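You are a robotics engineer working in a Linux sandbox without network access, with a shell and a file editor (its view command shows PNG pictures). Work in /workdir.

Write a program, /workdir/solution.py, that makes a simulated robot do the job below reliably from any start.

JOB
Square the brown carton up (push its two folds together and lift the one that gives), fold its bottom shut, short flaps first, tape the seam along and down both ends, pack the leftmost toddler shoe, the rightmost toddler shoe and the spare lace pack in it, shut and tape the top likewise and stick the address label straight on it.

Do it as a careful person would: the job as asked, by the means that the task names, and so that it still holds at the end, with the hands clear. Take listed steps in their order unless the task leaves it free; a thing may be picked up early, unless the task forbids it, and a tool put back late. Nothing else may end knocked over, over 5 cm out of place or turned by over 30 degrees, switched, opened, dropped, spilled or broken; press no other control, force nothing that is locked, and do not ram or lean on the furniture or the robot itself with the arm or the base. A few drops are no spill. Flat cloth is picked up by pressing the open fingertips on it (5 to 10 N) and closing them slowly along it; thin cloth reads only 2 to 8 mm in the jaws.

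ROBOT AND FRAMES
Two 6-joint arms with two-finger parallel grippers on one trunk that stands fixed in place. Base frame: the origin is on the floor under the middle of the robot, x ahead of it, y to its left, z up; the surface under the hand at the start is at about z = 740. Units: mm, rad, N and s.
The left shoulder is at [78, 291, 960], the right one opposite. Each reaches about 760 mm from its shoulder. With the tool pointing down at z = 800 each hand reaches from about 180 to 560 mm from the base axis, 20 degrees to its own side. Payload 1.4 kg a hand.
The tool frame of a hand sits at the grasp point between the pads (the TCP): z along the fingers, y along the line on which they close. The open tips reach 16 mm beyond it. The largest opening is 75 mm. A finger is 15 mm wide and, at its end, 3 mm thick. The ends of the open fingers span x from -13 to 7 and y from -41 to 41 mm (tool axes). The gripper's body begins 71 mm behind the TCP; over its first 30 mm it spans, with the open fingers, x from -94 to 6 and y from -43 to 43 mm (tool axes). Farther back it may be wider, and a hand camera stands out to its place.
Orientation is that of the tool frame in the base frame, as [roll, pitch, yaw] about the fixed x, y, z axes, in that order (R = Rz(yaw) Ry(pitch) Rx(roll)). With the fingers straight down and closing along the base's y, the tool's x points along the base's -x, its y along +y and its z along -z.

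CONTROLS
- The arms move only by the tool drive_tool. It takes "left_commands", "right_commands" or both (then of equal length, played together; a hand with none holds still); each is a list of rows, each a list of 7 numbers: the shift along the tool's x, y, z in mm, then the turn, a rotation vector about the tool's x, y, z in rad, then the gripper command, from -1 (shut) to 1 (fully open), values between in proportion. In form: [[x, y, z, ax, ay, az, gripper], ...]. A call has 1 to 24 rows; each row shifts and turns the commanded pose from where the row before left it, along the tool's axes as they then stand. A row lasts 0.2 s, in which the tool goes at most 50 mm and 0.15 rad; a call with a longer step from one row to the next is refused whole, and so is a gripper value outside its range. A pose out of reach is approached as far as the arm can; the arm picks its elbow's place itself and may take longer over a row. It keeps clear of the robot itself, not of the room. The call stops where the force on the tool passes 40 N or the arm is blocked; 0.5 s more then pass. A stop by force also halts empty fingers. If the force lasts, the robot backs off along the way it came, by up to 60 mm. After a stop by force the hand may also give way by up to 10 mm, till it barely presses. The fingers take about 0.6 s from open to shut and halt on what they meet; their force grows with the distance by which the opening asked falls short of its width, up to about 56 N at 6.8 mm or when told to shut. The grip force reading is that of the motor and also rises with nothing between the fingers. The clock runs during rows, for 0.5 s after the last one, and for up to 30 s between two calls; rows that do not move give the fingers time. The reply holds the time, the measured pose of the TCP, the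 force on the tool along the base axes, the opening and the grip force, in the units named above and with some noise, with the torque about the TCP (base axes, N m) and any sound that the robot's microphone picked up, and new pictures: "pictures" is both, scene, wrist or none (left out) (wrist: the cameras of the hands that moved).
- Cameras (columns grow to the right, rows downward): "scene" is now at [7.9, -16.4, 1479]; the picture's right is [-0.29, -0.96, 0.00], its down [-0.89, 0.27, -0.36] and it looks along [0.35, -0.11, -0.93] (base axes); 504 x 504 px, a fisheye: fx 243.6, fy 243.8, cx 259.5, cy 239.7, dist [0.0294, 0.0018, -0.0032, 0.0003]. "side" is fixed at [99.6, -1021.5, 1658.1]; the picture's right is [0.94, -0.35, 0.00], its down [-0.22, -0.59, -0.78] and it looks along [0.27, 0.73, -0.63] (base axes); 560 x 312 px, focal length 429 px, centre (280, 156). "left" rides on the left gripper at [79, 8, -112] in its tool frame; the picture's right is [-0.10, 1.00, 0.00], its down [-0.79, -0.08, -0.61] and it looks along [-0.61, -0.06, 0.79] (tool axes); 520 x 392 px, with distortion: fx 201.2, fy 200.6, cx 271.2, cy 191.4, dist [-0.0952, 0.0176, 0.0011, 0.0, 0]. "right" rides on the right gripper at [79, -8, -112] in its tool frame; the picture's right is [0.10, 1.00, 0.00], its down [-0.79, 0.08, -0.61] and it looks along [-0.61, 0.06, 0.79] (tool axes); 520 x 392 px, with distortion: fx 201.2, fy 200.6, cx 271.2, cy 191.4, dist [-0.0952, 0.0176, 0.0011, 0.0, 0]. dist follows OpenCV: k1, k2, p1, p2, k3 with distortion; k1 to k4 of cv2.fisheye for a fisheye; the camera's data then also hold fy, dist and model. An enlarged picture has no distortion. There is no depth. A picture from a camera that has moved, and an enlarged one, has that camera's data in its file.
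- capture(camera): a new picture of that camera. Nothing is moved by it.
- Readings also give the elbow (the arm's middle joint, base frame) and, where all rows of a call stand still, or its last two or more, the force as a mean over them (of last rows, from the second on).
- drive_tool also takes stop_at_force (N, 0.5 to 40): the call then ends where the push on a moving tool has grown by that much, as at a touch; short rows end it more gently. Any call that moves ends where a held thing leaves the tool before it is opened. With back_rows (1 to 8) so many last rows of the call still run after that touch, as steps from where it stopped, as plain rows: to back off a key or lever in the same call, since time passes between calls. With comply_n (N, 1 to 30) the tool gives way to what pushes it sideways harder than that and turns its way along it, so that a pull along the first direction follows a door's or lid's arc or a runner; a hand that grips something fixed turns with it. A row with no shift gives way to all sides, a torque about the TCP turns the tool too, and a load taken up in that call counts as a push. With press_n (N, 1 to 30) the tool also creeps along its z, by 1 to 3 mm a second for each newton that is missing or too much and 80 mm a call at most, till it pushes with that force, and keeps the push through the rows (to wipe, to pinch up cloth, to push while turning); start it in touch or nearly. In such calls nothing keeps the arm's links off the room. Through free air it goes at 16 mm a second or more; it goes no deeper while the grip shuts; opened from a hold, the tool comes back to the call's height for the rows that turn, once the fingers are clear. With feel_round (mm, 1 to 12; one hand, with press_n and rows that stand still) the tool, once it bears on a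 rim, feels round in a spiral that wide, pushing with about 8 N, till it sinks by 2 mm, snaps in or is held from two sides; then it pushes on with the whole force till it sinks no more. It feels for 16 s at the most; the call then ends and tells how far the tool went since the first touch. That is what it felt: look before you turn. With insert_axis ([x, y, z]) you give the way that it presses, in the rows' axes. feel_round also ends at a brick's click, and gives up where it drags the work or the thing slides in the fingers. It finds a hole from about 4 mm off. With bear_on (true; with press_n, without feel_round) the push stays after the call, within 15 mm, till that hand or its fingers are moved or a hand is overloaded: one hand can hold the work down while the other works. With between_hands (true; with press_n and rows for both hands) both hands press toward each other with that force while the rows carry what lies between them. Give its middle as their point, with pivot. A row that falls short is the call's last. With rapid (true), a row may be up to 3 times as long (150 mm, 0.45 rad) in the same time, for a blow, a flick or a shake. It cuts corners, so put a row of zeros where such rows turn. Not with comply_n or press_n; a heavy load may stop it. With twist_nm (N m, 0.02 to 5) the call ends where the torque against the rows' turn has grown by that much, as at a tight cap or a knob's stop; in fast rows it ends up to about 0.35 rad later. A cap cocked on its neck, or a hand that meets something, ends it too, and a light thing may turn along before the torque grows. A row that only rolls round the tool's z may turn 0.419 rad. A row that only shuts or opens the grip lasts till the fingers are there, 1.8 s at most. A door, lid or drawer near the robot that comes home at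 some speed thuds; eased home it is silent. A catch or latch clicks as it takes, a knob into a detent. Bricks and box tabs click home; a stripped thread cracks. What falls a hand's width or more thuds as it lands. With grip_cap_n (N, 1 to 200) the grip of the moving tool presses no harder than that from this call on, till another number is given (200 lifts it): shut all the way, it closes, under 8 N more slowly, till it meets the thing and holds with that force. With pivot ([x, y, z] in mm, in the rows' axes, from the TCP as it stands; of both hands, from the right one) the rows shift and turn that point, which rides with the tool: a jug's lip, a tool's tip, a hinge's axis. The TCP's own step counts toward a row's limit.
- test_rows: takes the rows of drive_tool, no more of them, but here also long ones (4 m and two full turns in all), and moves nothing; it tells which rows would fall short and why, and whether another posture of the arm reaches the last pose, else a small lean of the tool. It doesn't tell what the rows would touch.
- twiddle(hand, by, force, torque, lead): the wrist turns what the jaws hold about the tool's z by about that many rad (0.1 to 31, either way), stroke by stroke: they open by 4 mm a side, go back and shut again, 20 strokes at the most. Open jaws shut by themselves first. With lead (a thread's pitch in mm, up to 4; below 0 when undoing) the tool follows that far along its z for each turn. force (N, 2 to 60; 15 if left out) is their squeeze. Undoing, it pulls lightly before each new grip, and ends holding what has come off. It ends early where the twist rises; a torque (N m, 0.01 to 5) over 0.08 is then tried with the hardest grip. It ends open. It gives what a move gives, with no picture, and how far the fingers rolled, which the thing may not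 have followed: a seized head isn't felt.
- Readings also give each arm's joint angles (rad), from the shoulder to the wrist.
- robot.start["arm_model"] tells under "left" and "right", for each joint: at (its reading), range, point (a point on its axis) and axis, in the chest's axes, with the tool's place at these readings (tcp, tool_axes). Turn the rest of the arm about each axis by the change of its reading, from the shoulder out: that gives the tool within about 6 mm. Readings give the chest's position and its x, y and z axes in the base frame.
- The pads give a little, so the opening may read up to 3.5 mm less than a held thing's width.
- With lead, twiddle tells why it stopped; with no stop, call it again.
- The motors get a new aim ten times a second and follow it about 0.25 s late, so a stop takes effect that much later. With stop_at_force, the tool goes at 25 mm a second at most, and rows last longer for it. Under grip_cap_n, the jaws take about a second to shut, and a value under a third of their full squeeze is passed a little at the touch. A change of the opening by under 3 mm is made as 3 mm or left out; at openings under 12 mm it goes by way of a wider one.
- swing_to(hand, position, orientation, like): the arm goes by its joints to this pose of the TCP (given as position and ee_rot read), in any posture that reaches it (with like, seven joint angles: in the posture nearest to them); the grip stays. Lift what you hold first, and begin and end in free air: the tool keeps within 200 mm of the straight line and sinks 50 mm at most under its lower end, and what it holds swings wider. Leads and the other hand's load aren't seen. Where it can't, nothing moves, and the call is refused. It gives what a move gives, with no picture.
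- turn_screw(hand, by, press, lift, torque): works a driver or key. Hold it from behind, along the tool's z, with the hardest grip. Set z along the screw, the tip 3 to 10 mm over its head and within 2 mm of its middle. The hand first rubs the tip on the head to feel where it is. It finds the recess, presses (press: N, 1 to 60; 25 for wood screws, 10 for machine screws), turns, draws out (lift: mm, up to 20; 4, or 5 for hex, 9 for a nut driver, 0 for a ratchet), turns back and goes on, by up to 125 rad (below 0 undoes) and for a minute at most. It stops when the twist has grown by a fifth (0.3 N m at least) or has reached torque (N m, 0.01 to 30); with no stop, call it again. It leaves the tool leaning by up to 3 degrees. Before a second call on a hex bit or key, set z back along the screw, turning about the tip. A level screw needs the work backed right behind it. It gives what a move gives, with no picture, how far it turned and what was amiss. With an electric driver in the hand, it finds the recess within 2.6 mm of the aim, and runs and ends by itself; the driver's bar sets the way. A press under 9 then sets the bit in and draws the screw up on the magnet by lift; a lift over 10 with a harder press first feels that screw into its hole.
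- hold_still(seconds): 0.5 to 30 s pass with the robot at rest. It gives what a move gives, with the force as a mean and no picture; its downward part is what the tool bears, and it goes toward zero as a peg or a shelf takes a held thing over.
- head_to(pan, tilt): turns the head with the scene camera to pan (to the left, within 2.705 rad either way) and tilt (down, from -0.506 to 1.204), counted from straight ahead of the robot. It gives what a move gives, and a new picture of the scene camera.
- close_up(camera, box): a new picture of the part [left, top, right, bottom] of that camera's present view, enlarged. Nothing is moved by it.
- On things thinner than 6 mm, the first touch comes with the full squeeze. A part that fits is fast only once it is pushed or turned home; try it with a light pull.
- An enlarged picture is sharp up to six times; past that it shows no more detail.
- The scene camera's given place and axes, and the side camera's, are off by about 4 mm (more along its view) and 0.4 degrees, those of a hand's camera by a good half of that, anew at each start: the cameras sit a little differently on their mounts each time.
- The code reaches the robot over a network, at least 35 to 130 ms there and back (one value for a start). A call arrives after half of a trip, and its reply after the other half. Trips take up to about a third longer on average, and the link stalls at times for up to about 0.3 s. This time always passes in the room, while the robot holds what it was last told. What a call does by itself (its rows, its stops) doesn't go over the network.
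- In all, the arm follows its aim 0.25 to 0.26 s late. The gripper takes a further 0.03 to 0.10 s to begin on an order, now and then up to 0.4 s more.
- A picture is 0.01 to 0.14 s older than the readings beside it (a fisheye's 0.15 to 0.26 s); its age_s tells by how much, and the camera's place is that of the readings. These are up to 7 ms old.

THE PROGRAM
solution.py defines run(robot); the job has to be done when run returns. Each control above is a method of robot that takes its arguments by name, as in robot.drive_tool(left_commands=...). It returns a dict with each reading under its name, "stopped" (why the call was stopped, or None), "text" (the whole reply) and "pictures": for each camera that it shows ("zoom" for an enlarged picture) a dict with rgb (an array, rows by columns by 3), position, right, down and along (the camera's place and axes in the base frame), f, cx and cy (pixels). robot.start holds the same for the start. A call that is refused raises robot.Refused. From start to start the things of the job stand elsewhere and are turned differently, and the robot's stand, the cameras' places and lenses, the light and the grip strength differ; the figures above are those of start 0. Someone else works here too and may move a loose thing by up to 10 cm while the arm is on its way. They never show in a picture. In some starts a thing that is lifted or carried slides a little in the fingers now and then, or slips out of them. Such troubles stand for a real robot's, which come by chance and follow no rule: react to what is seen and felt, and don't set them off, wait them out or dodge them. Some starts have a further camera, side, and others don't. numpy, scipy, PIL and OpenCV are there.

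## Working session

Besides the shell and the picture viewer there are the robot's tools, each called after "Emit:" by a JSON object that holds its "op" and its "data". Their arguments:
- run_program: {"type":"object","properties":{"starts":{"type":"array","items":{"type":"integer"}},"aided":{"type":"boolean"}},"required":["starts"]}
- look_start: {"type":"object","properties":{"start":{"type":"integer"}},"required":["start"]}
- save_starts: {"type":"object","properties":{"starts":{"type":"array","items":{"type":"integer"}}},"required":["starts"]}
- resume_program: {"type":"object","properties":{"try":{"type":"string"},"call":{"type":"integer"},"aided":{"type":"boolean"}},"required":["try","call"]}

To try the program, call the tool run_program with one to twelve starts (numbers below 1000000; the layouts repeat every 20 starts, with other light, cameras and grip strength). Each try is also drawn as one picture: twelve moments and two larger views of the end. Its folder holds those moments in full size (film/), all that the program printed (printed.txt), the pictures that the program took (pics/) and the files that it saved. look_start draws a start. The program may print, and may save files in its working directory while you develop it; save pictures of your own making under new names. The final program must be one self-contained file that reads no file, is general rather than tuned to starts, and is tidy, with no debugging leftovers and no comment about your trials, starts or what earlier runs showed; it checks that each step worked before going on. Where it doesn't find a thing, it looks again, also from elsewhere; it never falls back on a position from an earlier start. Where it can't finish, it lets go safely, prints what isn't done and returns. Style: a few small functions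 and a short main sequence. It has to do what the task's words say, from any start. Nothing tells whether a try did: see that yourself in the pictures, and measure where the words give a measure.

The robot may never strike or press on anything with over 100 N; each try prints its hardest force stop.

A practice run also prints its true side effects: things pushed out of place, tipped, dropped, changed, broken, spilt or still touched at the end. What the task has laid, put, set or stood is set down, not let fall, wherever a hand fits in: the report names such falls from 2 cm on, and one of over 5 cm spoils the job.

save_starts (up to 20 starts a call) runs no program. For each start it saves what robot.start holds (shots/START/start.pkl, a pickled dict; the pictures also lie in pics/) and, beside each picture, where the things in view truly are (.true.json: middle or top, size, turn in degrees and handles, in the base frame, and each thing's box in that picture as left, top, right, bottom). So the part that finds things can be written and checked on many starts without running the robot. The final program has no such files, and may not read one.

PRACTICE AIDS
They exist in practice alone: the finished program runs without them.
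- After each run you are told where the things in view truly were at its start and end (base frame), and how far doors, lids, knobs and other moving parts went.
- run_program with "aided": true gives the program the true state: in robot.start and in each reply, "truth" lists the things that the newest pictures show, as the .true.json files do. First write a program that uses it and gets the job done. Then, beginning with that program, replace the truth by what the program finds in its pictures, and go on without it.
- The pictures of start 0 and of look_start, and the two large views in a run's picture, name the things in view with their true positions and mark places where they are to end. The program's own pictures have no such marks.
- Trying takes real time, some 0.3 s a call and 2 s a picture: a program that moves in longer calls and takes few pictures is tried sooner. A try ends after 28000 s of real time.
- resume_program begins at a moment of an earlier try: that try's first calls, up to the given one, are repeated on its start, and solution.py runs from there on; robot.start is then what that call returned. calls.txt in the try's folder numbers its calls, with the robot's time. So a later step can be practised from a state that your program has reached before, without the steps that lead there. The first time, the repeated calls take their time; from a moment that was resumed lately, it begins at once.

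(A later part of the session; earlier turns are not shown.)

View /workdir/v/a.png

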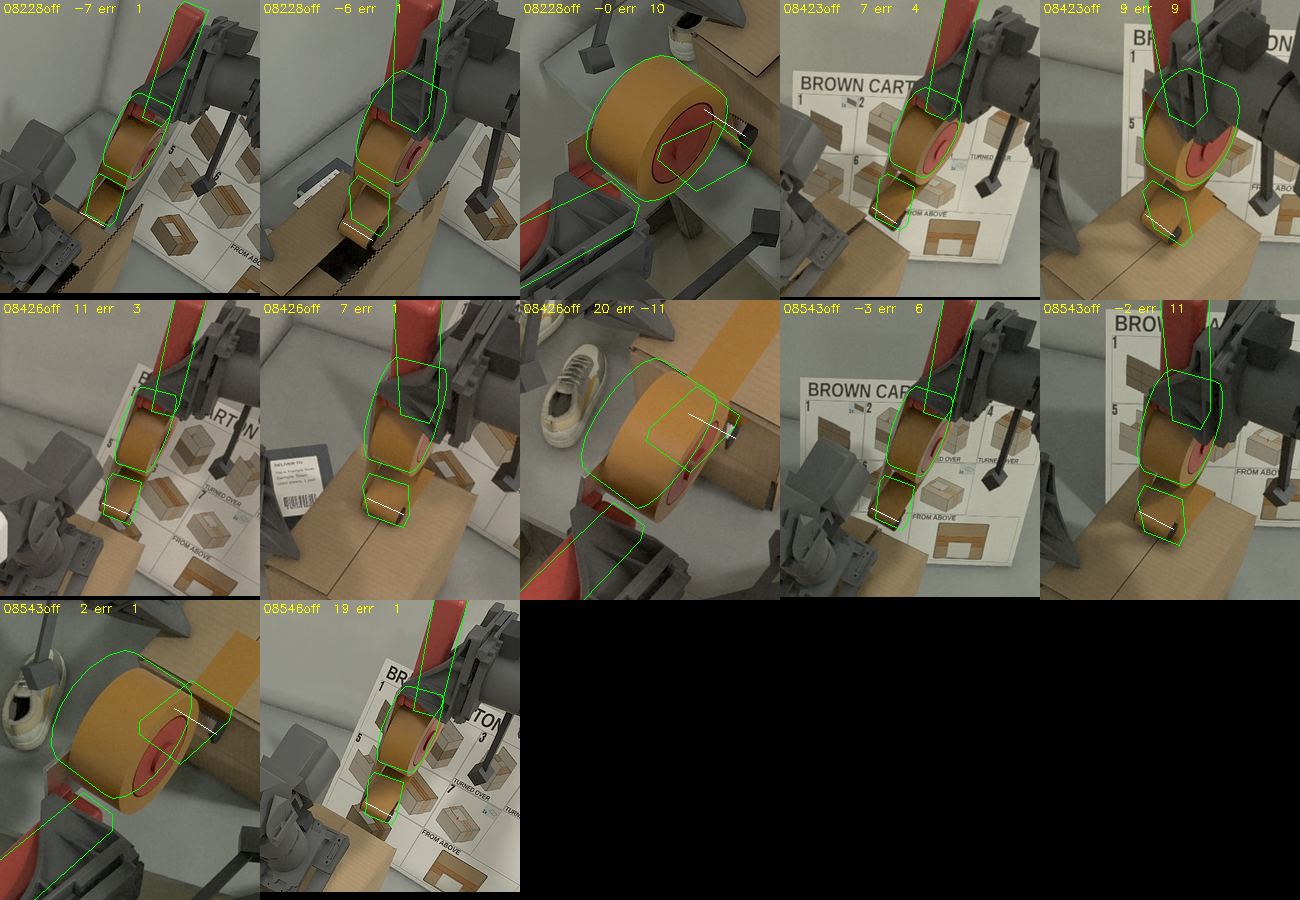

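```bash
cd /workdir; wc -l sol/*.py dev/full.py dev/harness.py dev/mock.py; cat sol/a_base.py
```

```text
  341 sol/a_base.py
  306 sol/b_see.py
  159 sol/c_flat.py
  293 sol/d_box.py
  179 sol/e_tape.py
   49 sol/f_pack.py
   23 sol/h_run.py
   74 dev/full.py
  116 dev/harness.py
   60 dev/mock.py
 1600 total
"""Set up, tape, pack, shut and label a carton with two arms. Units: mm, N, degrees (joints in rad)."""
from collections import namedtuple
from dataclasses import dataclass, field, replace

import cv2
import numpy as np
from scipy.optimize import least_squares, minimize
from scipy.spatial.transform import Rotation

TABLE = 740.0
X, Y, Z = np.eye(3)
NIL = np.zeros(3)
TIP = np.array([-3.0, 0.0, 13.0])    # middle of the shut fingertips, tool axes

# The tool's point `at` is to be at `point` and push with `push` there; jaw is the opening (None: as it is).
Goal = namedtuple("Goal", "point turn jaw push at", defaults=(None, NIL, TIP))


class Trouble(Exception):
    """A step did not work."""


# ---------------------------------------------------------------- geometry

def vec(*values):
    return np.array(values, float)


def unit(v):
    return v / np.linalg.norm(v)


def sin(deg):
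    return np.sin(np.radians(deg))


def cos(deg):
    return np.cos(np.radians(deg))


def heading(deg):
    return vec(cos(deg), sin(deg), 0)


def bearing(v):
    return np.degrees(np.arctan2(v[1], v[0]))


def wrap(deg, period=360):
    return (deg + period / 2) % period - period / 2


def spin(axis, deg):
    """Matrix of a turn about a unit axis."""
    k = np.array([[0, -axis[2], axis[1]], [axis[2], 0, -axis[0]], [-axis[1], axis[0], 0]])
    return np.eye(3) + sin(deg) * k + (1 - cos(deg)) * k @ k


def turn_between(one, other):
    return Rotation.from_matrix(one.T @ other).as_rotvec()


def tool(fingers, camera):
    """Tool axes from the way that the fingers point and the side that the camera is on."""
    z = unit(fingers)
    x = unit(camera - z * (camera @ z))
    return np.c_[x, np.cross(z, x), z]


def slant(toward, deg):
    """Straight down, swung by deg toward a level direction."""
    return toward * sin(deg) - Z * cos(deg)


class Frame:
    """An upright frame: its origin and the heading of its x axis."""

    def __init__(self, x, y, z, deg):
        self.origin, self.deg, self.turn = vec(x, y, z), deg, spin(Z, deg)

    def at(self, points):
        return self.origin + np.asarray(points) @ self.turn.T

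    def local(self, points):
        return (points - self.origin) @ self.turn

    def moved(self, *by):
        return Frame(*self.at(by), self.deg)

    def toward(self, other, part):
        return Frame(*self.origin + (other.origin - self.origin) * part, self.deg + (other.deg - self.deg) * part)

    def apart(self, other):
        """About how far the corners of a carton go from one frame to the other."""
        return np.hypot(*(other.origin - self.origin)[:2]) + 2.5 * abs(other.deg - self.deg)

    def goal(self, point, turn, jaw=None, push=NIL, at=TIP):
        return Goal(self.at(point), self.turn @ turn, jaw, self.turn @ push, at)


def grid(*axes):
    return np.stack(np.meshgrid(*axes, indexing="ij"), -1).reshape(-1, len(axes)).astype(float)


def patch(x0, x1, y0, y1, z=0):
    """Points all over a level rectangle."""
    return grid(np.linspace(x0, x1, 2 + int(x1 - x0) // 25), np.linspace(y0, y1, 2 + int(y1 - y0) // 25), [z])


# ---------------------------------------------------------------- arms

SIDE = {"left": 1, "right": -1}
SHOULDER = {"left": vec(60, 300, 960), "right": vec(60, -300, 960)}
UPPER_ARM, FOREARM, FOREARM_BEND, WRIST = 264.0, np.hypot(245, 60), np.arctan2(60, 245), 74.0
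WRIST_TO_TCP = vec(44, 0, 166.3)
HAND_CORNERS = np.r_[[vec(79, 0, -114)], grid([-90, 2], [-39, 39], [-86])]     # the camera and the gripper's body
PLATE_CORNER = vec(165, 430, 860)
HANGING = np.diag([-1.0, 1.0, -1.0])
LOW = vec(-2.58, -1.53, 0.40, -1.53, 0.04, -2.05)
HIGH = vec(3.01, 2.05, 3.05, 1.53, 3.10, 2.05)
STIFFNESS = vec(80, 80, 80, 10, 10, 10)               # N m / rad
FRICTION = vec(5, 10, 9, 7, 7, 6) / 1000              # how far a moving joint trails its command


def forward(hand, q):
    """TCP, tool axes, and a point and the direction of each joint's axis."""
    k, d = SIDE[hand], np.degrees(q)
    swivel = spin(Z, -k * d[0])
    shoulder = SHOULDER[hand] + swivel @ (20 * X)
    elbow = shoulder + swivel @ spin(Y, d[1]) @ (UPPER_ARM * Z)
    knuckle = elbow + swivel @ spin(Y, d[1] + d[2] - 90) @ vec(245, 0, 60)
    pitched = swivel @ spin(Y, d[1] + d[2] + d[3] - 180)
    wrist = knuckle - pitched @ (WRIST * Z)
    yawed = pitched @ spin(X, k * (d[4] - 90))
    turn = yawed @ spin(Z, k * d[5]) @ HANGING
    points = np.array([SHOULDER[hand], shoulder, elbow, knuckle, wrist, wrist])
    axes = np.array([-k * Z, swivel[:, 1], swivel[:, 1], swivel[:, 1], k * pitched[:, 0], k * yawed[:, 2]])
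    return wrist + turn @ WRIST_TO_TCP, turn, points, axes


def inverse(hand, tcp, turn):
    """Joint angles for a pose, whatever their ranges; too far out, the elbow comes out straight."""
    k, wrist = SIDE[hand], tcp - turn @ WRIST_TO_TCP - SHOULDER[hand]
    swivel = bearing(wrist)
    m = spin(Z, -swivel) @ turn @ HANGING
    pitch = np.arctan2(m[0, 2], m[2, 2])
    out, up = np.hypot(*wrist[:2]) - 20 + WRIST * np.sin(pitch), wrist[2] + WRIST * np.cos(pitch)
    span = np.clip(np.hypot(out, up), 20, UPPER_ARM + FOREARM - 1e-3)
    lift = np.arctan2(out, up) - np.arccos((UPPER_ARM**2 + span**2 - FOREARM**2) / (2 * UPPER_ARM * span))
    elbow = np.pi + FOREARM_BEND - np.arccos((UPPER_ARM**2 + FOREARM**2 - span**2) / (2 * UPPER_ARM * FOREARM))
    return vec(-k * np.radians(swivel), lift, elbow, wrap(pitch - lift - elbow + np.pi, 2 * np.pi),
               np.pi / 2 - k * np.arcsin(np.clip(m[1, 2], -1, 1)), k * np.arctan2(m[1, 0], m[1, 1]))


def overlaps(tcp, turn, points):
    """By how much an arm comes too near to the head's mast, and to the plate that it stands on."""
    links = np.r_[np.linspace(points[2], points[3], 5), points[4:5]]
    balls = np.r_[points[3:5], tcp + HAND_CORNERS @ turn.T]
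    beyond = np.c_[balls[:, 0], abs(balls[:, 1]), balls[:, 2]] - PLATE_CORNER
    gaps = np.linalg.norm(beyond.clip(0), axis=1) + beyond.max(1).clip(None, 0) - [55, 52, 33, 17, 17, 17, 17]
    return vec(101 - np.hypot(links[:, 0] + 35, links[:, 1]).min(), -gaps.min()).clip(0)


def posture(hand, goal):
    """Joint angles for a goal; near a limit the tool leans about its point as little as needed."""
    q, low, high = inverse(hand, goal.point - goal.turn @ goal.at, goal.turn), LOW + 0.07, HIGH - 0.07
    if (q > low).all() and (q < high).all() and not overlaps(*forward(hand, q)[:3]).any():
        return q

    def miss(q):
        tcp, turn, points, _ = forward(hand, q)
        return np.r_[tcp + turn @ goal.at - goal.point, 15 * turn_between(goal.turn, turn), overlaps(tcp, turn, points) / 3]
    fit = least_squares(miss, np.clip(q, low + 0.05, high - 0.05), bounds=(low, high), xtol=1e-5)
    if np.linalg.norm(fit.fun[:3]) > 8:
        raise Trouble(f"the {hand} hand can't reach {goal.point.round()}")
    return fit.x


def lean(hand, goal):
    """By how many degrees the tool has to lean to get to a goal."""
    try:
        return np.degrees(np.linalg.norm(turn_between(goal.turn, forward(hand, posture(hand, goal))[1])))
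    except Trouble:
        return 180


def jacobian(hand, q, at):
    """Metres that the tool's point `at` moves for each rad of each joint."""
    tcp, turn, points, axes = forward(hand, q)
    return np.cross(axes, tcp + turn @ at - points).T / 1000


class Arm:
    """What one soft arm has been told, and what it takes to make it land or push where it should."""

    def __init__(self, hand, reading):
        self.hand = hand
        self.read(reading)
        self.jaw = np.clip(self.opening, 0, 75)
        self.load = (NIL, 0.0)        # where a held thing's weight acts (tool axes), and how much
        self.restart()

    def read(self, reply):
        self.tcp = vec(*reply[self.hand + "_position"])
        self.turn = Rotation.from_euler("xyz", reply[self.hand + "_ee_rot"]).as_matrix()
        self.opening = reply[self.hand + "_grip_width"]

    def restart(self):
        self.goal = Goal(self.place(), self.turn)
        self.wish = self.told = inverse(self.hand, self.tcp, self.turn)
        self.rub, self.trim = np.zeros(6), NIL

    def place(self, at=TIP):
        return self.tcp + self.turn @ at

    def miss(self):
        return self.goal.point - self.place(self.goal.at)

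    def aim(self, goal):
        """Joint command for a goal: its posture, plus what the push, the load and the friction take."""
        q = posture(self.hand, goal)
        torque = jacobian(self.hand, q, goal.at).T @ (goal.push + self.trim)
        torque += jacobian(self.hand, q, self.load[0]).T @ (Z * self.load[1])
        wish = q + torque / STIFFNESS
        self.rub = np.clip(self.rub + (wish - self.wish) / 0.006, -1, 1)
        self.goal, self.wish, self.jaw = goal, wish, self.jaw if goal.jaw is None else goal.jaw
        return np.clip(wish + self.rub * FRICTION, LOW + 0.01, HIGH - 0.01)

    def line_to(self, goal, count):
        """Goals on the straight way to a goal, turned as the joints would have it."""
        start, end = posture(self.hand, self.goal), posture(self.hand, goal)
        tcp, turn = forward(self.hand, start)[:2]
        return [goal._replace(point=point, turn=forward(self.hand, q)[1]) for point, q in
                zip(np.linspace(tcp + turn @ goal.at, goal.point, count + 1), np.linspace(start, end, count + 1))][1:-1] + [goal]

    def rows_to(self, q, count):
        poses = [forward(self.hand, self.told + (q - self.told) * i / count)[:2] for i in range(count + 1)]
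        return [[*(r0.T @ (p1 - p0)), *turn_between(r0, r1), self.jaw / 37.5 - 1]
                for (p0, r0), (p1, r1) in zip(poses, poses[1:])]

    def strain(self):
        """The force that the arm spends on top of the goal's push, by how far it is off."""
        j = jacobian(self.hand, inverse(self.hand, self.tcp, self.turn), self.goal.at)
        return self.trim + np.linalg.solve(j / STIFFNESS @ j.T, self.miss() / 1000)

    def learn(self, most):
        trim = 0.25 * self.trim + 0.75 * self.strain()
        self.trim = trim * min(1, most / (np.linalg.norm(trim) + 1e-9))


class Arms:
    def __init__(self, robot):
        self.robot = robot
        self.left, self.right = Arm("left", robot.start), Arm("right", robot.start)
        self.heard = ""

    def __getitem__(self, hand):
        return getattr(self, hand)

    def call(self, name, **arguments):
        try:
            reply = getattr(self.robot, name)(**arguments)
        except self.robot.Refused as refusal:
            raise Trouble(f"{name} was refused: {refusal}")
        if "left_position" in reply:
            self.left.read(reply)
            self.right.read(reply)
        return reply

    def drive(self, rows, **options):
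        self.heard = ""
        for first in range(0, len(next(iter(rows.values()))), 24):
            commands = {f"{hand}_commands": np.array(r[first:first + 24]).tolist() for hand, r in rows.items()}
            reply = self.call("drive_tool", pictures="none", **commands, **options)
            self.heard += reply["text"].partition("heard:")[2]
            if reply["stopped"] or "out of reach" in reply["text"]:
                for hand in rows:
                    self[hand].restart()
                raise Trouble(reply["stopped"] or "an arm fell short")

    def move(self, *steps, speed=30, wait=0, trim=0):
        """Go through steps, each {hand: Goal}, at speed mm a row. With trim, what was missed at the end
        is made up for in the following moves, by so many newtons at most."""
        hands = [hand for hand in SIDE if any(hand in step for step in steps)]
        rows = {hand: [] for hand in hands}
        for hand in hands if not trim else ():
            self[hand].trim = NIL
        for step in steps:
            aims = {h: self[h].aim(step[h]) if h in step else self[h].told for h in hands}
            count = 1
            while True:
                part = np.array([self[h].rows_to(aims[h], count) for h in hands])
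                over = max(np.linalg.norm(part[..., :3], axis=2).max() / speed,
                           np.linalg.norm(part[..., 3:6], axis=2).max() / min(0.145, 0.03 + speed / 250))
                if over <= 1:
                    break
                count = max(count + 1, int(count * over))
            for hand, more in zip(hands, part):
                rows[hand] += more.tolist()
                self[hand].told = aims[hand]
        for hand in hands:
            rows[hand] += [[0] * 6 + rows[hand][-1][6:]] * wait
        self.drive(rows)
        for hand in hands if trim else ():
            self[hand].learn(trim)

    def travel(self, step, speed=45):
        """Go a long way in free air."""
        lines = {hand: self[hand].line_to(goal, 7) for hand, goal in step.items()}
        self.move(*[dict(zip(lines, goals)) for goals in zip(*lines.values())], speed=speed)

    def settle(self, step, speed=20, within=2.5):
        """Go to a step in free air and correct the landing."""
        for hand in step:
            self[hand].trim = NIL
        for _ in range(3):
            self.move(step, speed=speed, trim=4)
            if all(np.linalg.norm(self[hand].miss()) < within for hand in step):
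                break

    def bear(self, hand, push):
        """Push on what the hand touches with this force, wherever it turns out to be."""
        arm, start, way = self[hand], self[hand].goal.point, unit(push)
        self.move({hand: arm.goal._replace(push=push)}, speed=6)
        for _ in range(2):
            sunk = (arm.place(arm.goal.at) - start) @ way
            if abs(sunk) > 22:
                raise Trouble(f"the {hand} hand doesn't bear where it should")
            self.move({hand: arm.goal._replace(point=start + way * sunk)}, speed=6, trim=3)
        print("   bear %s %.0f" % (hand, sunk), arm.miss())

    def shift(self, speed=20, **by):
        """Shift hands from their last goals, and stop pushing."""
        self.move({h: self[h].goal._replace(point=self[h].goal.point + d, push=NIL) for h, d in by.items()},
                  speed=speed)

    def grip(self, hand, jaw, most=200):
        """Open or shut the jaws where the hand is, and tell the opening."""
        self[hand].jaw = jaw
        self.drive({hand: [[0] * 6 + [jaw / 37.5 - 1]] * 3}, grip_cap_n=most)
        return self[hand].opening
```

```bash
cd /workdir; cat sol/b_see.py
```

```text
# ---------------------------------------------------------------- shapes
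# A shape is a list of convex parts, each given by its points.

ON_SIDE, ON_FLAPS, ON_END, ON_BOTTOM = TABLE + vec(88, 136, 124, 54.5)      # heights of the middle of the carton
TOP = 54.5


def block(x0, x1, y0, y1, z0, z1):
    return grid([x0, x1], [y0, y1], [z0, z1])


def drum(x, y, radius, *heights):
    return np.array([vec(x, y, z) + radius * heading(deg) for z in heights for deg in range(0, 360, 20)])


def on_flap(side, deg, out, along=0, off=0):
    """A point on an upper flap that is folded in by deg, and the flap's outward normal."""
    short = abs(side[0])
    hinge = side * (120 if short else 85) + Z * (46.6 if short else 51)
    normal = side * cos(deg) + Z * sin(deg)
    return hinge + (Z * cos(deg) - side * sin(deg)) * out + vec(-side[1], side[0], 0) * along + normal * off, normal


def carton_shape(height, shear, flaps):
    """The walls, and the left, right, back and front flaps. The x axis runs along the seam, toward the right hand."""
    parts = []
    for side, deg in zip((-X, X, Y, -Y), flaps):
        along = vec(122 * side[1], 87 * side[0], 0)
        hinge, tip = on_flap(side, 0, 0, 0, 3.5)[0], on_flap(side, deg, 86, 0, 3)[0]
        foot = hinge * [1, 1, 0] - Z * (TOP if height in (ON_END, ON_BOTTOM) else hinge[2] + 86)
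        parts += [[hinge - along, hinge + along, end - along, end + along] for end in (foot, tip)]
    parts = np.array(parts) @ np.array([X, heading(90 - shear), Z])
    return parts @ spin(X, -90 * (height == ON_SIDE)) @ spin(Y, 90 * (height == ON_END))


# ---------------------------------------------------------------- pictures

def above(values, limit, blur):
    """1 well above a limit, -1 well below it."""
    return np.clip((values - limit) / blur, -1, 1)


class Picture:
    """Colours are logarithms, counted from the table's, so that shadows and colour casts drop out."""

    def __init__(self, data):
        self.told = vec(*data["position"]), Rotation.from_matrix(np.c_[data["right"], data["down"], data["along"]])
        self.focus, self.centre = vec(data["f"], data.get("fy", data["f"])), vec(data["cx"], data["cy"]) - 0.5
        self.fisheye, self.dist = data.get("model") == "fisheye", data.get("dist", np.zeros(4))
        self.logs = 100 * np.log(cv2.GaussianBlur(data["rgb"].astype("float32"), (0, 0), 1) + 1.5)
        self.hidden = np.zeros(self.logs.shape[:2], bool)
        self.remount(np.zeros(6))

    def remount(self, error):
        eye, turn = self.told
        self.eye, self.axes = eye + turn.apply(error[:3]), (turn * Rotation.from_rotvec(error[3:])).as_matrix()

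    def table_colour(self, area):
        logs = self.sample(self.logs, area).reshape(-1, 3)
        logs = logs[logs[:, 1] > np.percentile(logs[logs[:, 1] > 0, 1], 80) - 70]
        warm = logs[:, 0] - logs[:, 2]
        level = np.percentile(warm, 25)
        for _ in range(5):
            level = warm[abs(warm - level) < 4].mean()
        return logs[abs(warm - level) < 4].mean(0)

    def balance(self, table):
        red, green, blue = cv2.split(self.logs - table)
        self.warm, self.red, self.yellow, self.light = red - blue, red - green, green - blue, green

    def pixels(self, points):
        seen = (points - self.eye) @ self.axes
        off = np.linalg.norm(seen[..., :2], axis=-1, keepdims=True) + 1e-9
        r = np.arctan2(off, seen[..., 2:])
        r = r if self.fisheye else np.tan(r.clip(0, 1.3))
        return seen[..., :2] / off * r * (1 + self.dist[0] * r**2 + self.dist[1] * r**4) * self.focus + self.centre

    def sample(self, layer, points):
        return cv2.remap(layer.astype("float32"), self.pixels(points).astype("float32"), None, cv2.INTER_LINEAR)

    def cover(self, shape):
        mask = np.zeros(self.hidden.shape, "uint8")
        for part in shape:
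            cv2.fillConvexPoly(mask, cv2.convexHull((self.pixels(part) * 16).astype("int32")), 1, shift=4)
        return mask

    def judge(self, looks):
        """How much each pixel speaks for a thing; what the robot may hide doesn't speak against it."""
        evidence = looks(self)
        return np.where(self.hidden, evidence.clip(0), evidence).astype("float32")

    def fit(self, looks, shape, start, steps, trust=0):
        """Vary a shape's numbers till it covers what looks like the thing; tell them, and how well it does.
        A step away from the start has to gain more than `trust` pixels."""
        evidence, free = self.judge(looks), np.zeros(len(start))

        def loss(free):
            return trust * free @ free - np.vdot(evidence, self.cover(shape(*start + free * steps)))
        for size in (1, -0.5, 0.2):
            simplex = np.r_[[free], free + size * np.eye(len(free))]
            free = minimize(loss, free, method="Nelder-Mead", options={"initial_simplex": simplex, "xatol": 0.03, "fatol": 50}).x
        mask = self.cover(shape(*start + free * steps))
        inside, rim = evidence[mask > 0], evidence[cv2.dilate(mask, np.ones((21, 21))) > mask]
        return start + free * steps, inside.clip(0).sum() / (abs(inside).sum() + rim.clip(0).sum() + 0.1 * mask.sum() + 1)


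def like_carton(p):
    return np.minimum.reduce([above(p.warm, 32, 8), above(p.red, 13, 4), -above(p.warm, 92, 10).clip(0) + 1])


def like_shoe(p):
    busy = cv2.blur(np.minimum(abs(cv2.Laplacian(p.light, -1, ksize=3)), 20), (15, 15))
    return np.minimum.reduce([above(p.warm, 6, 3), -above(cv2.blur(p.warm, (15, 15)), 36, 6), above(busy, 5, 1)])


def like_pack(p):
    return np.minimum(-above(p.red, -22, 6), above(p.yellow, -15, 5))


def like_label(p):
    return np.minimum(above(p.light - cv2.erode(p.light, np.ones((61, 61))), 110, 20), -above(abs(p.warm - 8), 16, 4))


def like_red(p):
    return above(p.red - p.yellow, 35, 15)


def like_tape(p):
    return np.minimum(above(p.yellow, 47, 8), above(p.red, 30, 6))


# A thing's frame is on the table under its middle, with x along it.
Kind = namedtuple("Kind", "name looks shape period")
FOLD = 205                                   # from the flat carton's middle to either fold
FLAT = Kind("flat carton", like_carton, [block(-FOLD, FOLD, -136, 136, 2, 11)], 180)
SHOE = Kind("shoe", like_shoe, [np.r_[drum(-50, 0, 21, 3, 20), drum(22, 0, 27, 3, 20), drum(52, 0, 19, 8, 25),
                                      drum(-55, 0, 13, 56), drum(-5, 0, 12, 60)]], 180)
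PACK = Kind("lace pack", like_pack, [block(-37.5, 37.5, -22.5, 22.5, 0, 28)], 180)
LABEL = Kind("label", like_label, [block(-57, 57, -38, 38, 75, 75)], 180)
GUN = Kind("tape gun", like_red, [drum(35, 10, 37, 56), block(-153, -25, -28.5, -6.5, 14, 44)], 360)
FEEDER = block(-33, 87, -59, 59, 0, 75)
WHOLE_GUN = [drum(35, 10, 53, -25, 25), GUN.shape[1], block(80, 153, -60, -42, -25, 25)]

CELL = 4
MAP = grid(range(-160, 900, CELL), range(-800, 560, CELL), [TABLE]).reshape(265, 340, 3)


def cells(points):
    return ((points - MAP[0, 0])[..., 1::-1] / CELL).round().astype("int32")


def search(picture, kind, allowed):
    """The place on the table where a thing stands out best from what is round it."""
    height = np.concatenate(kind.shape)[:, 2].mean()
    plan, found = picture.sample(picture.judge(kind.looks), MAP + Z * height), []
    half = int(abs(np.concatenate(kind.shape)[:, :2]).max() * 1.2) // CELL + 6
    for deg in range(0, kind.period, 10):
        mask = np.zeros((2 * half + 1,) * 2, "float32")
        for part in kind.shape:
            cv2.fillConvexPoly(mask, cv2.convexHull(cells(part @ spin(Z, -deg) + MAP[half, half])), 1)
        rim = cv2.dilate(mask, np.ones((9, 9))) - cv2.dilate(mask, np.ones((3, 3)))
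        score = cv2.filter2D(plan, -1, mask / mask.sum() - 0.6 * rim / rim.sum()) - 9 * ~allowed
        found.append((score.max(), *MAP.reshape(-1, 3)[score.argmax(), :2], deg))
    return max(found)


def locate(picture, kind, near, within, count=1):
    """The frames of up to so many things of a kind."""
    allowed, found = np.linalg.norm((MAP - near)[..., :2], axis=2) < within, []
    for _ in range(count):
        score, x, y, deg = search(picture, kind, allowed)
        usual = -100 if kind is FLAT else bearing(vec(x, y, 0) - SHOULDER["left"])
        (x, y, deg), match = picture.fit(kind.looks, lambda x, y, deg: [Frame(x, y, TABLE, deg).at(p) for p in kind.shape],
                                         vec(x, y, usual + wrap(deg - usual, kind.period)), vec(10, 10, 6))
        seen(kind.name, picture, Frame(x, y, TABLE, deg), score, match)
        if score * match > 0.38:
            found.append(Frame(x, y, TABLE, deg))
            allowed &= np.linalg.norm(found[-1].local(MAP)[..., :2] / [110, 45], axis=2) > 1
    return found


def fit_carton(picture, guess, flaps, turns=(0,)):
    """A frame for the carton, with its shear, its flaps' angles and how well it matches."""
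    height = guess.origin[2]

    def shape(x, y, deg, shear=0, *angles):
        return Frame(x, y, height, deg).at(carton_shape(height, shear, angles or flaps))
    rough = [picture.fit(like_carton, shape, vec(*guess.origin[:2], guess.deg + turn), vec(30, 30, 12)) for turn in turns]
    start = vec(*max(rough, key=lambda fit: fit[1])[0], 0, *flaps)
    fit, match = picture.fit(like_carton, shape, start, vec(6, 6, 3, 5, 12, 12, 12, 12), trust=25)
    box = Frame(*fit[:2], height, wrap(fit[2] + 60, 180) - 60)
    box.shear, box.flaps, box.match = fit[3], fit[4:], match
    seen("carton", picture, box, 1, match)
    return box


def mounting_error(picture):
    """How the head's camera truly sits, from the edges of the plate that the arms stand on."""
    front, side, top = PLATE_CORNER
    points = np.r_[grid([-75, front], range(-410, 411, 20), [top]), grid(range(-65, 156, 6), [-side, side], [top])]
    points = points[picture.sample(picture.hidden, points[None])[0] == 0]
    outward, offsets = np.where(abs(points[:, 1:2]) == side, Y, X), np.arange(-22, 22, 0.5)
    profiles = picture.sample(np.exp(picture.logs / 100), points[:, None] + outward[:, None] * offsets[:, None])
    contrast = np.linalg.norm(cv2.GaussianBlur(np.gradient(profiles, axis=1), (21, 1), 4), axis=2)
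    sights = (points + outward * offsets[contrast.argmax(1), None] - picture.eye) @ picture.axes
    likely = vec(4, 4, 8, 0.007, 0.007, 0.007)

    def misfit(error):
        picture.remount(error * likely)
        rays = sights @ picture.axes.T
        hits = picture.eye + rays * (top - picture.eye[2]) / rays[:, 2:]
        return np.r_[((hits - points) * outward).sum(1), 1.5 * error]
    return least_squares(misfit, np.zeros(6), loss="soft_l1").x * likely


class Eyes:
    def __init__(self, arms):
        self.arms = arms
        self.turn_head(0)
        self.table, self.error = self.head.table_colour(MAP[105:205, 90:240]), mounting_error(self.head)
        self.turn_head(-0.25)
        self.clear = self.box = self.flaps = None
        self.places = {}        # where the things of each kind were last seen

    def turn_head(self, pan):
        self.head = Picture(self.arms.call("head_to", pan=pan, tilt=1.15)["pictures"]["scene"])
        self.head.hidden = self.head.cover(self.robot_shape()[1:]) > 0

    def robot_shape(self):
        parts, girth = [block(-75, 170, -435, 435, 810, 860)], drum(0, 0, 50, -35, 35)
        for arm in (self.arms.left, self.arms.right):
            joints = forward(arm.hand, inverse(arm.hand, arm.tcp, arm.turn))[2]
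            chain = [joints[0] - 70 * Z, *joints[1:5], arm.place(-25 * Z), arm.place(HAND_CORNERS[0]), joints[4]]
            parts += [np.r_[one + girth, other + girth] for one, other in zip(chain, chain[1:])]
        return parts

    def look(self, point, half):
        u, v = self.head.pixels(point).clip(half, len(self.head.logs) - half).astype(int).tolist()
        reply = self.arms.call("close_up", camera="scene", box=[u - half, v - half, u + half, v + half])
        picture = Picture(reply["pictures"]["zoom"])
        picture.remount(self.error)
        picture.balance(self.table)
        picture.hidden = picture.cover(self.robot_shape()) > 0
        return picture

    def find(self, kind, near, within, count=1):
        """Things of a kind, as the head sees them."""
        return locate(self.look(near, int(min(45 + within / 5, 125))), kind, near, within, count)

    def peek(self, hand, near):
        picture = Picture(self.arms.call("capture", camera=hand)["pictures"][hand])
        picture.balance(picture.table_colour(near + patch(-150, 150, -150, 150)[None]))
        picture.hidden = picture.light < -90
        return picture

    def survey(self):
        """Map how far each place of the table is from the leaflet and the things."""
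        picture = self.look(vec(580, -330, TABLE), 120)
        paper = (abs(picture.warm - 13) < 9) & (picture.light > 0) & ~picture.hidden
        taken = (cv2.blur(picture.sample(paper, MAP), (9, 9)) > 0.42).astype("uint8")
        for kind, shape in ((SHOE, SHOE.shape), (PACK, PACK.shape), (LABEL, [FEEDER]), (GUN, WHOLE_GUN)):
            for part in (thing.at(part) for thing in self.places[kind.name] for part in shape):
                cv2.fillConvexPoly(taken, cv2.convexHull(cells(part)), 1)
        self.clear = CELL * (cv2.distanceTransform(1 - taken, cv2.DIST_L2, 5) - cv2.distanceTransform(taken, cv2.DIST_L2, 5))

    def room(self, points):
        columns, rows = cells(points).T
        return self.clear[rows, columns].min()

    def carton(self, flaps=None):
        """The squared carton's frame."""
        self.flaps = flaps or self.flaps
        for half, turns in ((95, [0]), (130, [-35, 0, 35])):
            box = fit_carton(self.look(self.box.origin + 30 * Z, half), self.box, self.flaps, turns)
            if box.match > 0.66:
                self.box = box
                return box
        raise Trouble("the carton isn't as it should be")

    def roller(self):
        """Where the roller of the gun in the right hand is."""
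        arm = self.arms.right

        def place(points, error):
            return arm.tcp + error[:3] + Rotation.from_rotvec(error[3:]).apply(in_hand(points)) @ arm.turn.T
        picture = self.look(arm.place(in_hand(NIL)), 80)
        picture.hidden &= picture.warm < 12
        error, match = picture.fit(lambda p: np.maximum(like_red(p), like_tape(p)), lambda *e: [place(p, e) for p in WHOLE_GUN],
                                   np.zeros(6), vec(5, 5, 5, 0.08, 0.08, 0.08), trust=100)
        seen("roller", picture, place(ROLLER, error), 1, match)
        if match < 0.45:
            raise Trouble("the tape gun isn't in the hand as it should be")
        return place(ROLLER, error)

    def tape_on(self, points):
        """The part of these points of the carton that has tape on it."""
        picture = self.look(self.box.at(points).mean(0), 65)
        tape = picture.sample(like_tape(picture), self.box.at(points)[None]) > 0
        print("   tape", "".join(".#"[int(t)] for t in tape[0, ::2]) if 0 < tape.mean() < 1 else tape.mean())
        return tape.mean()


def seen(*what):
    pass
```

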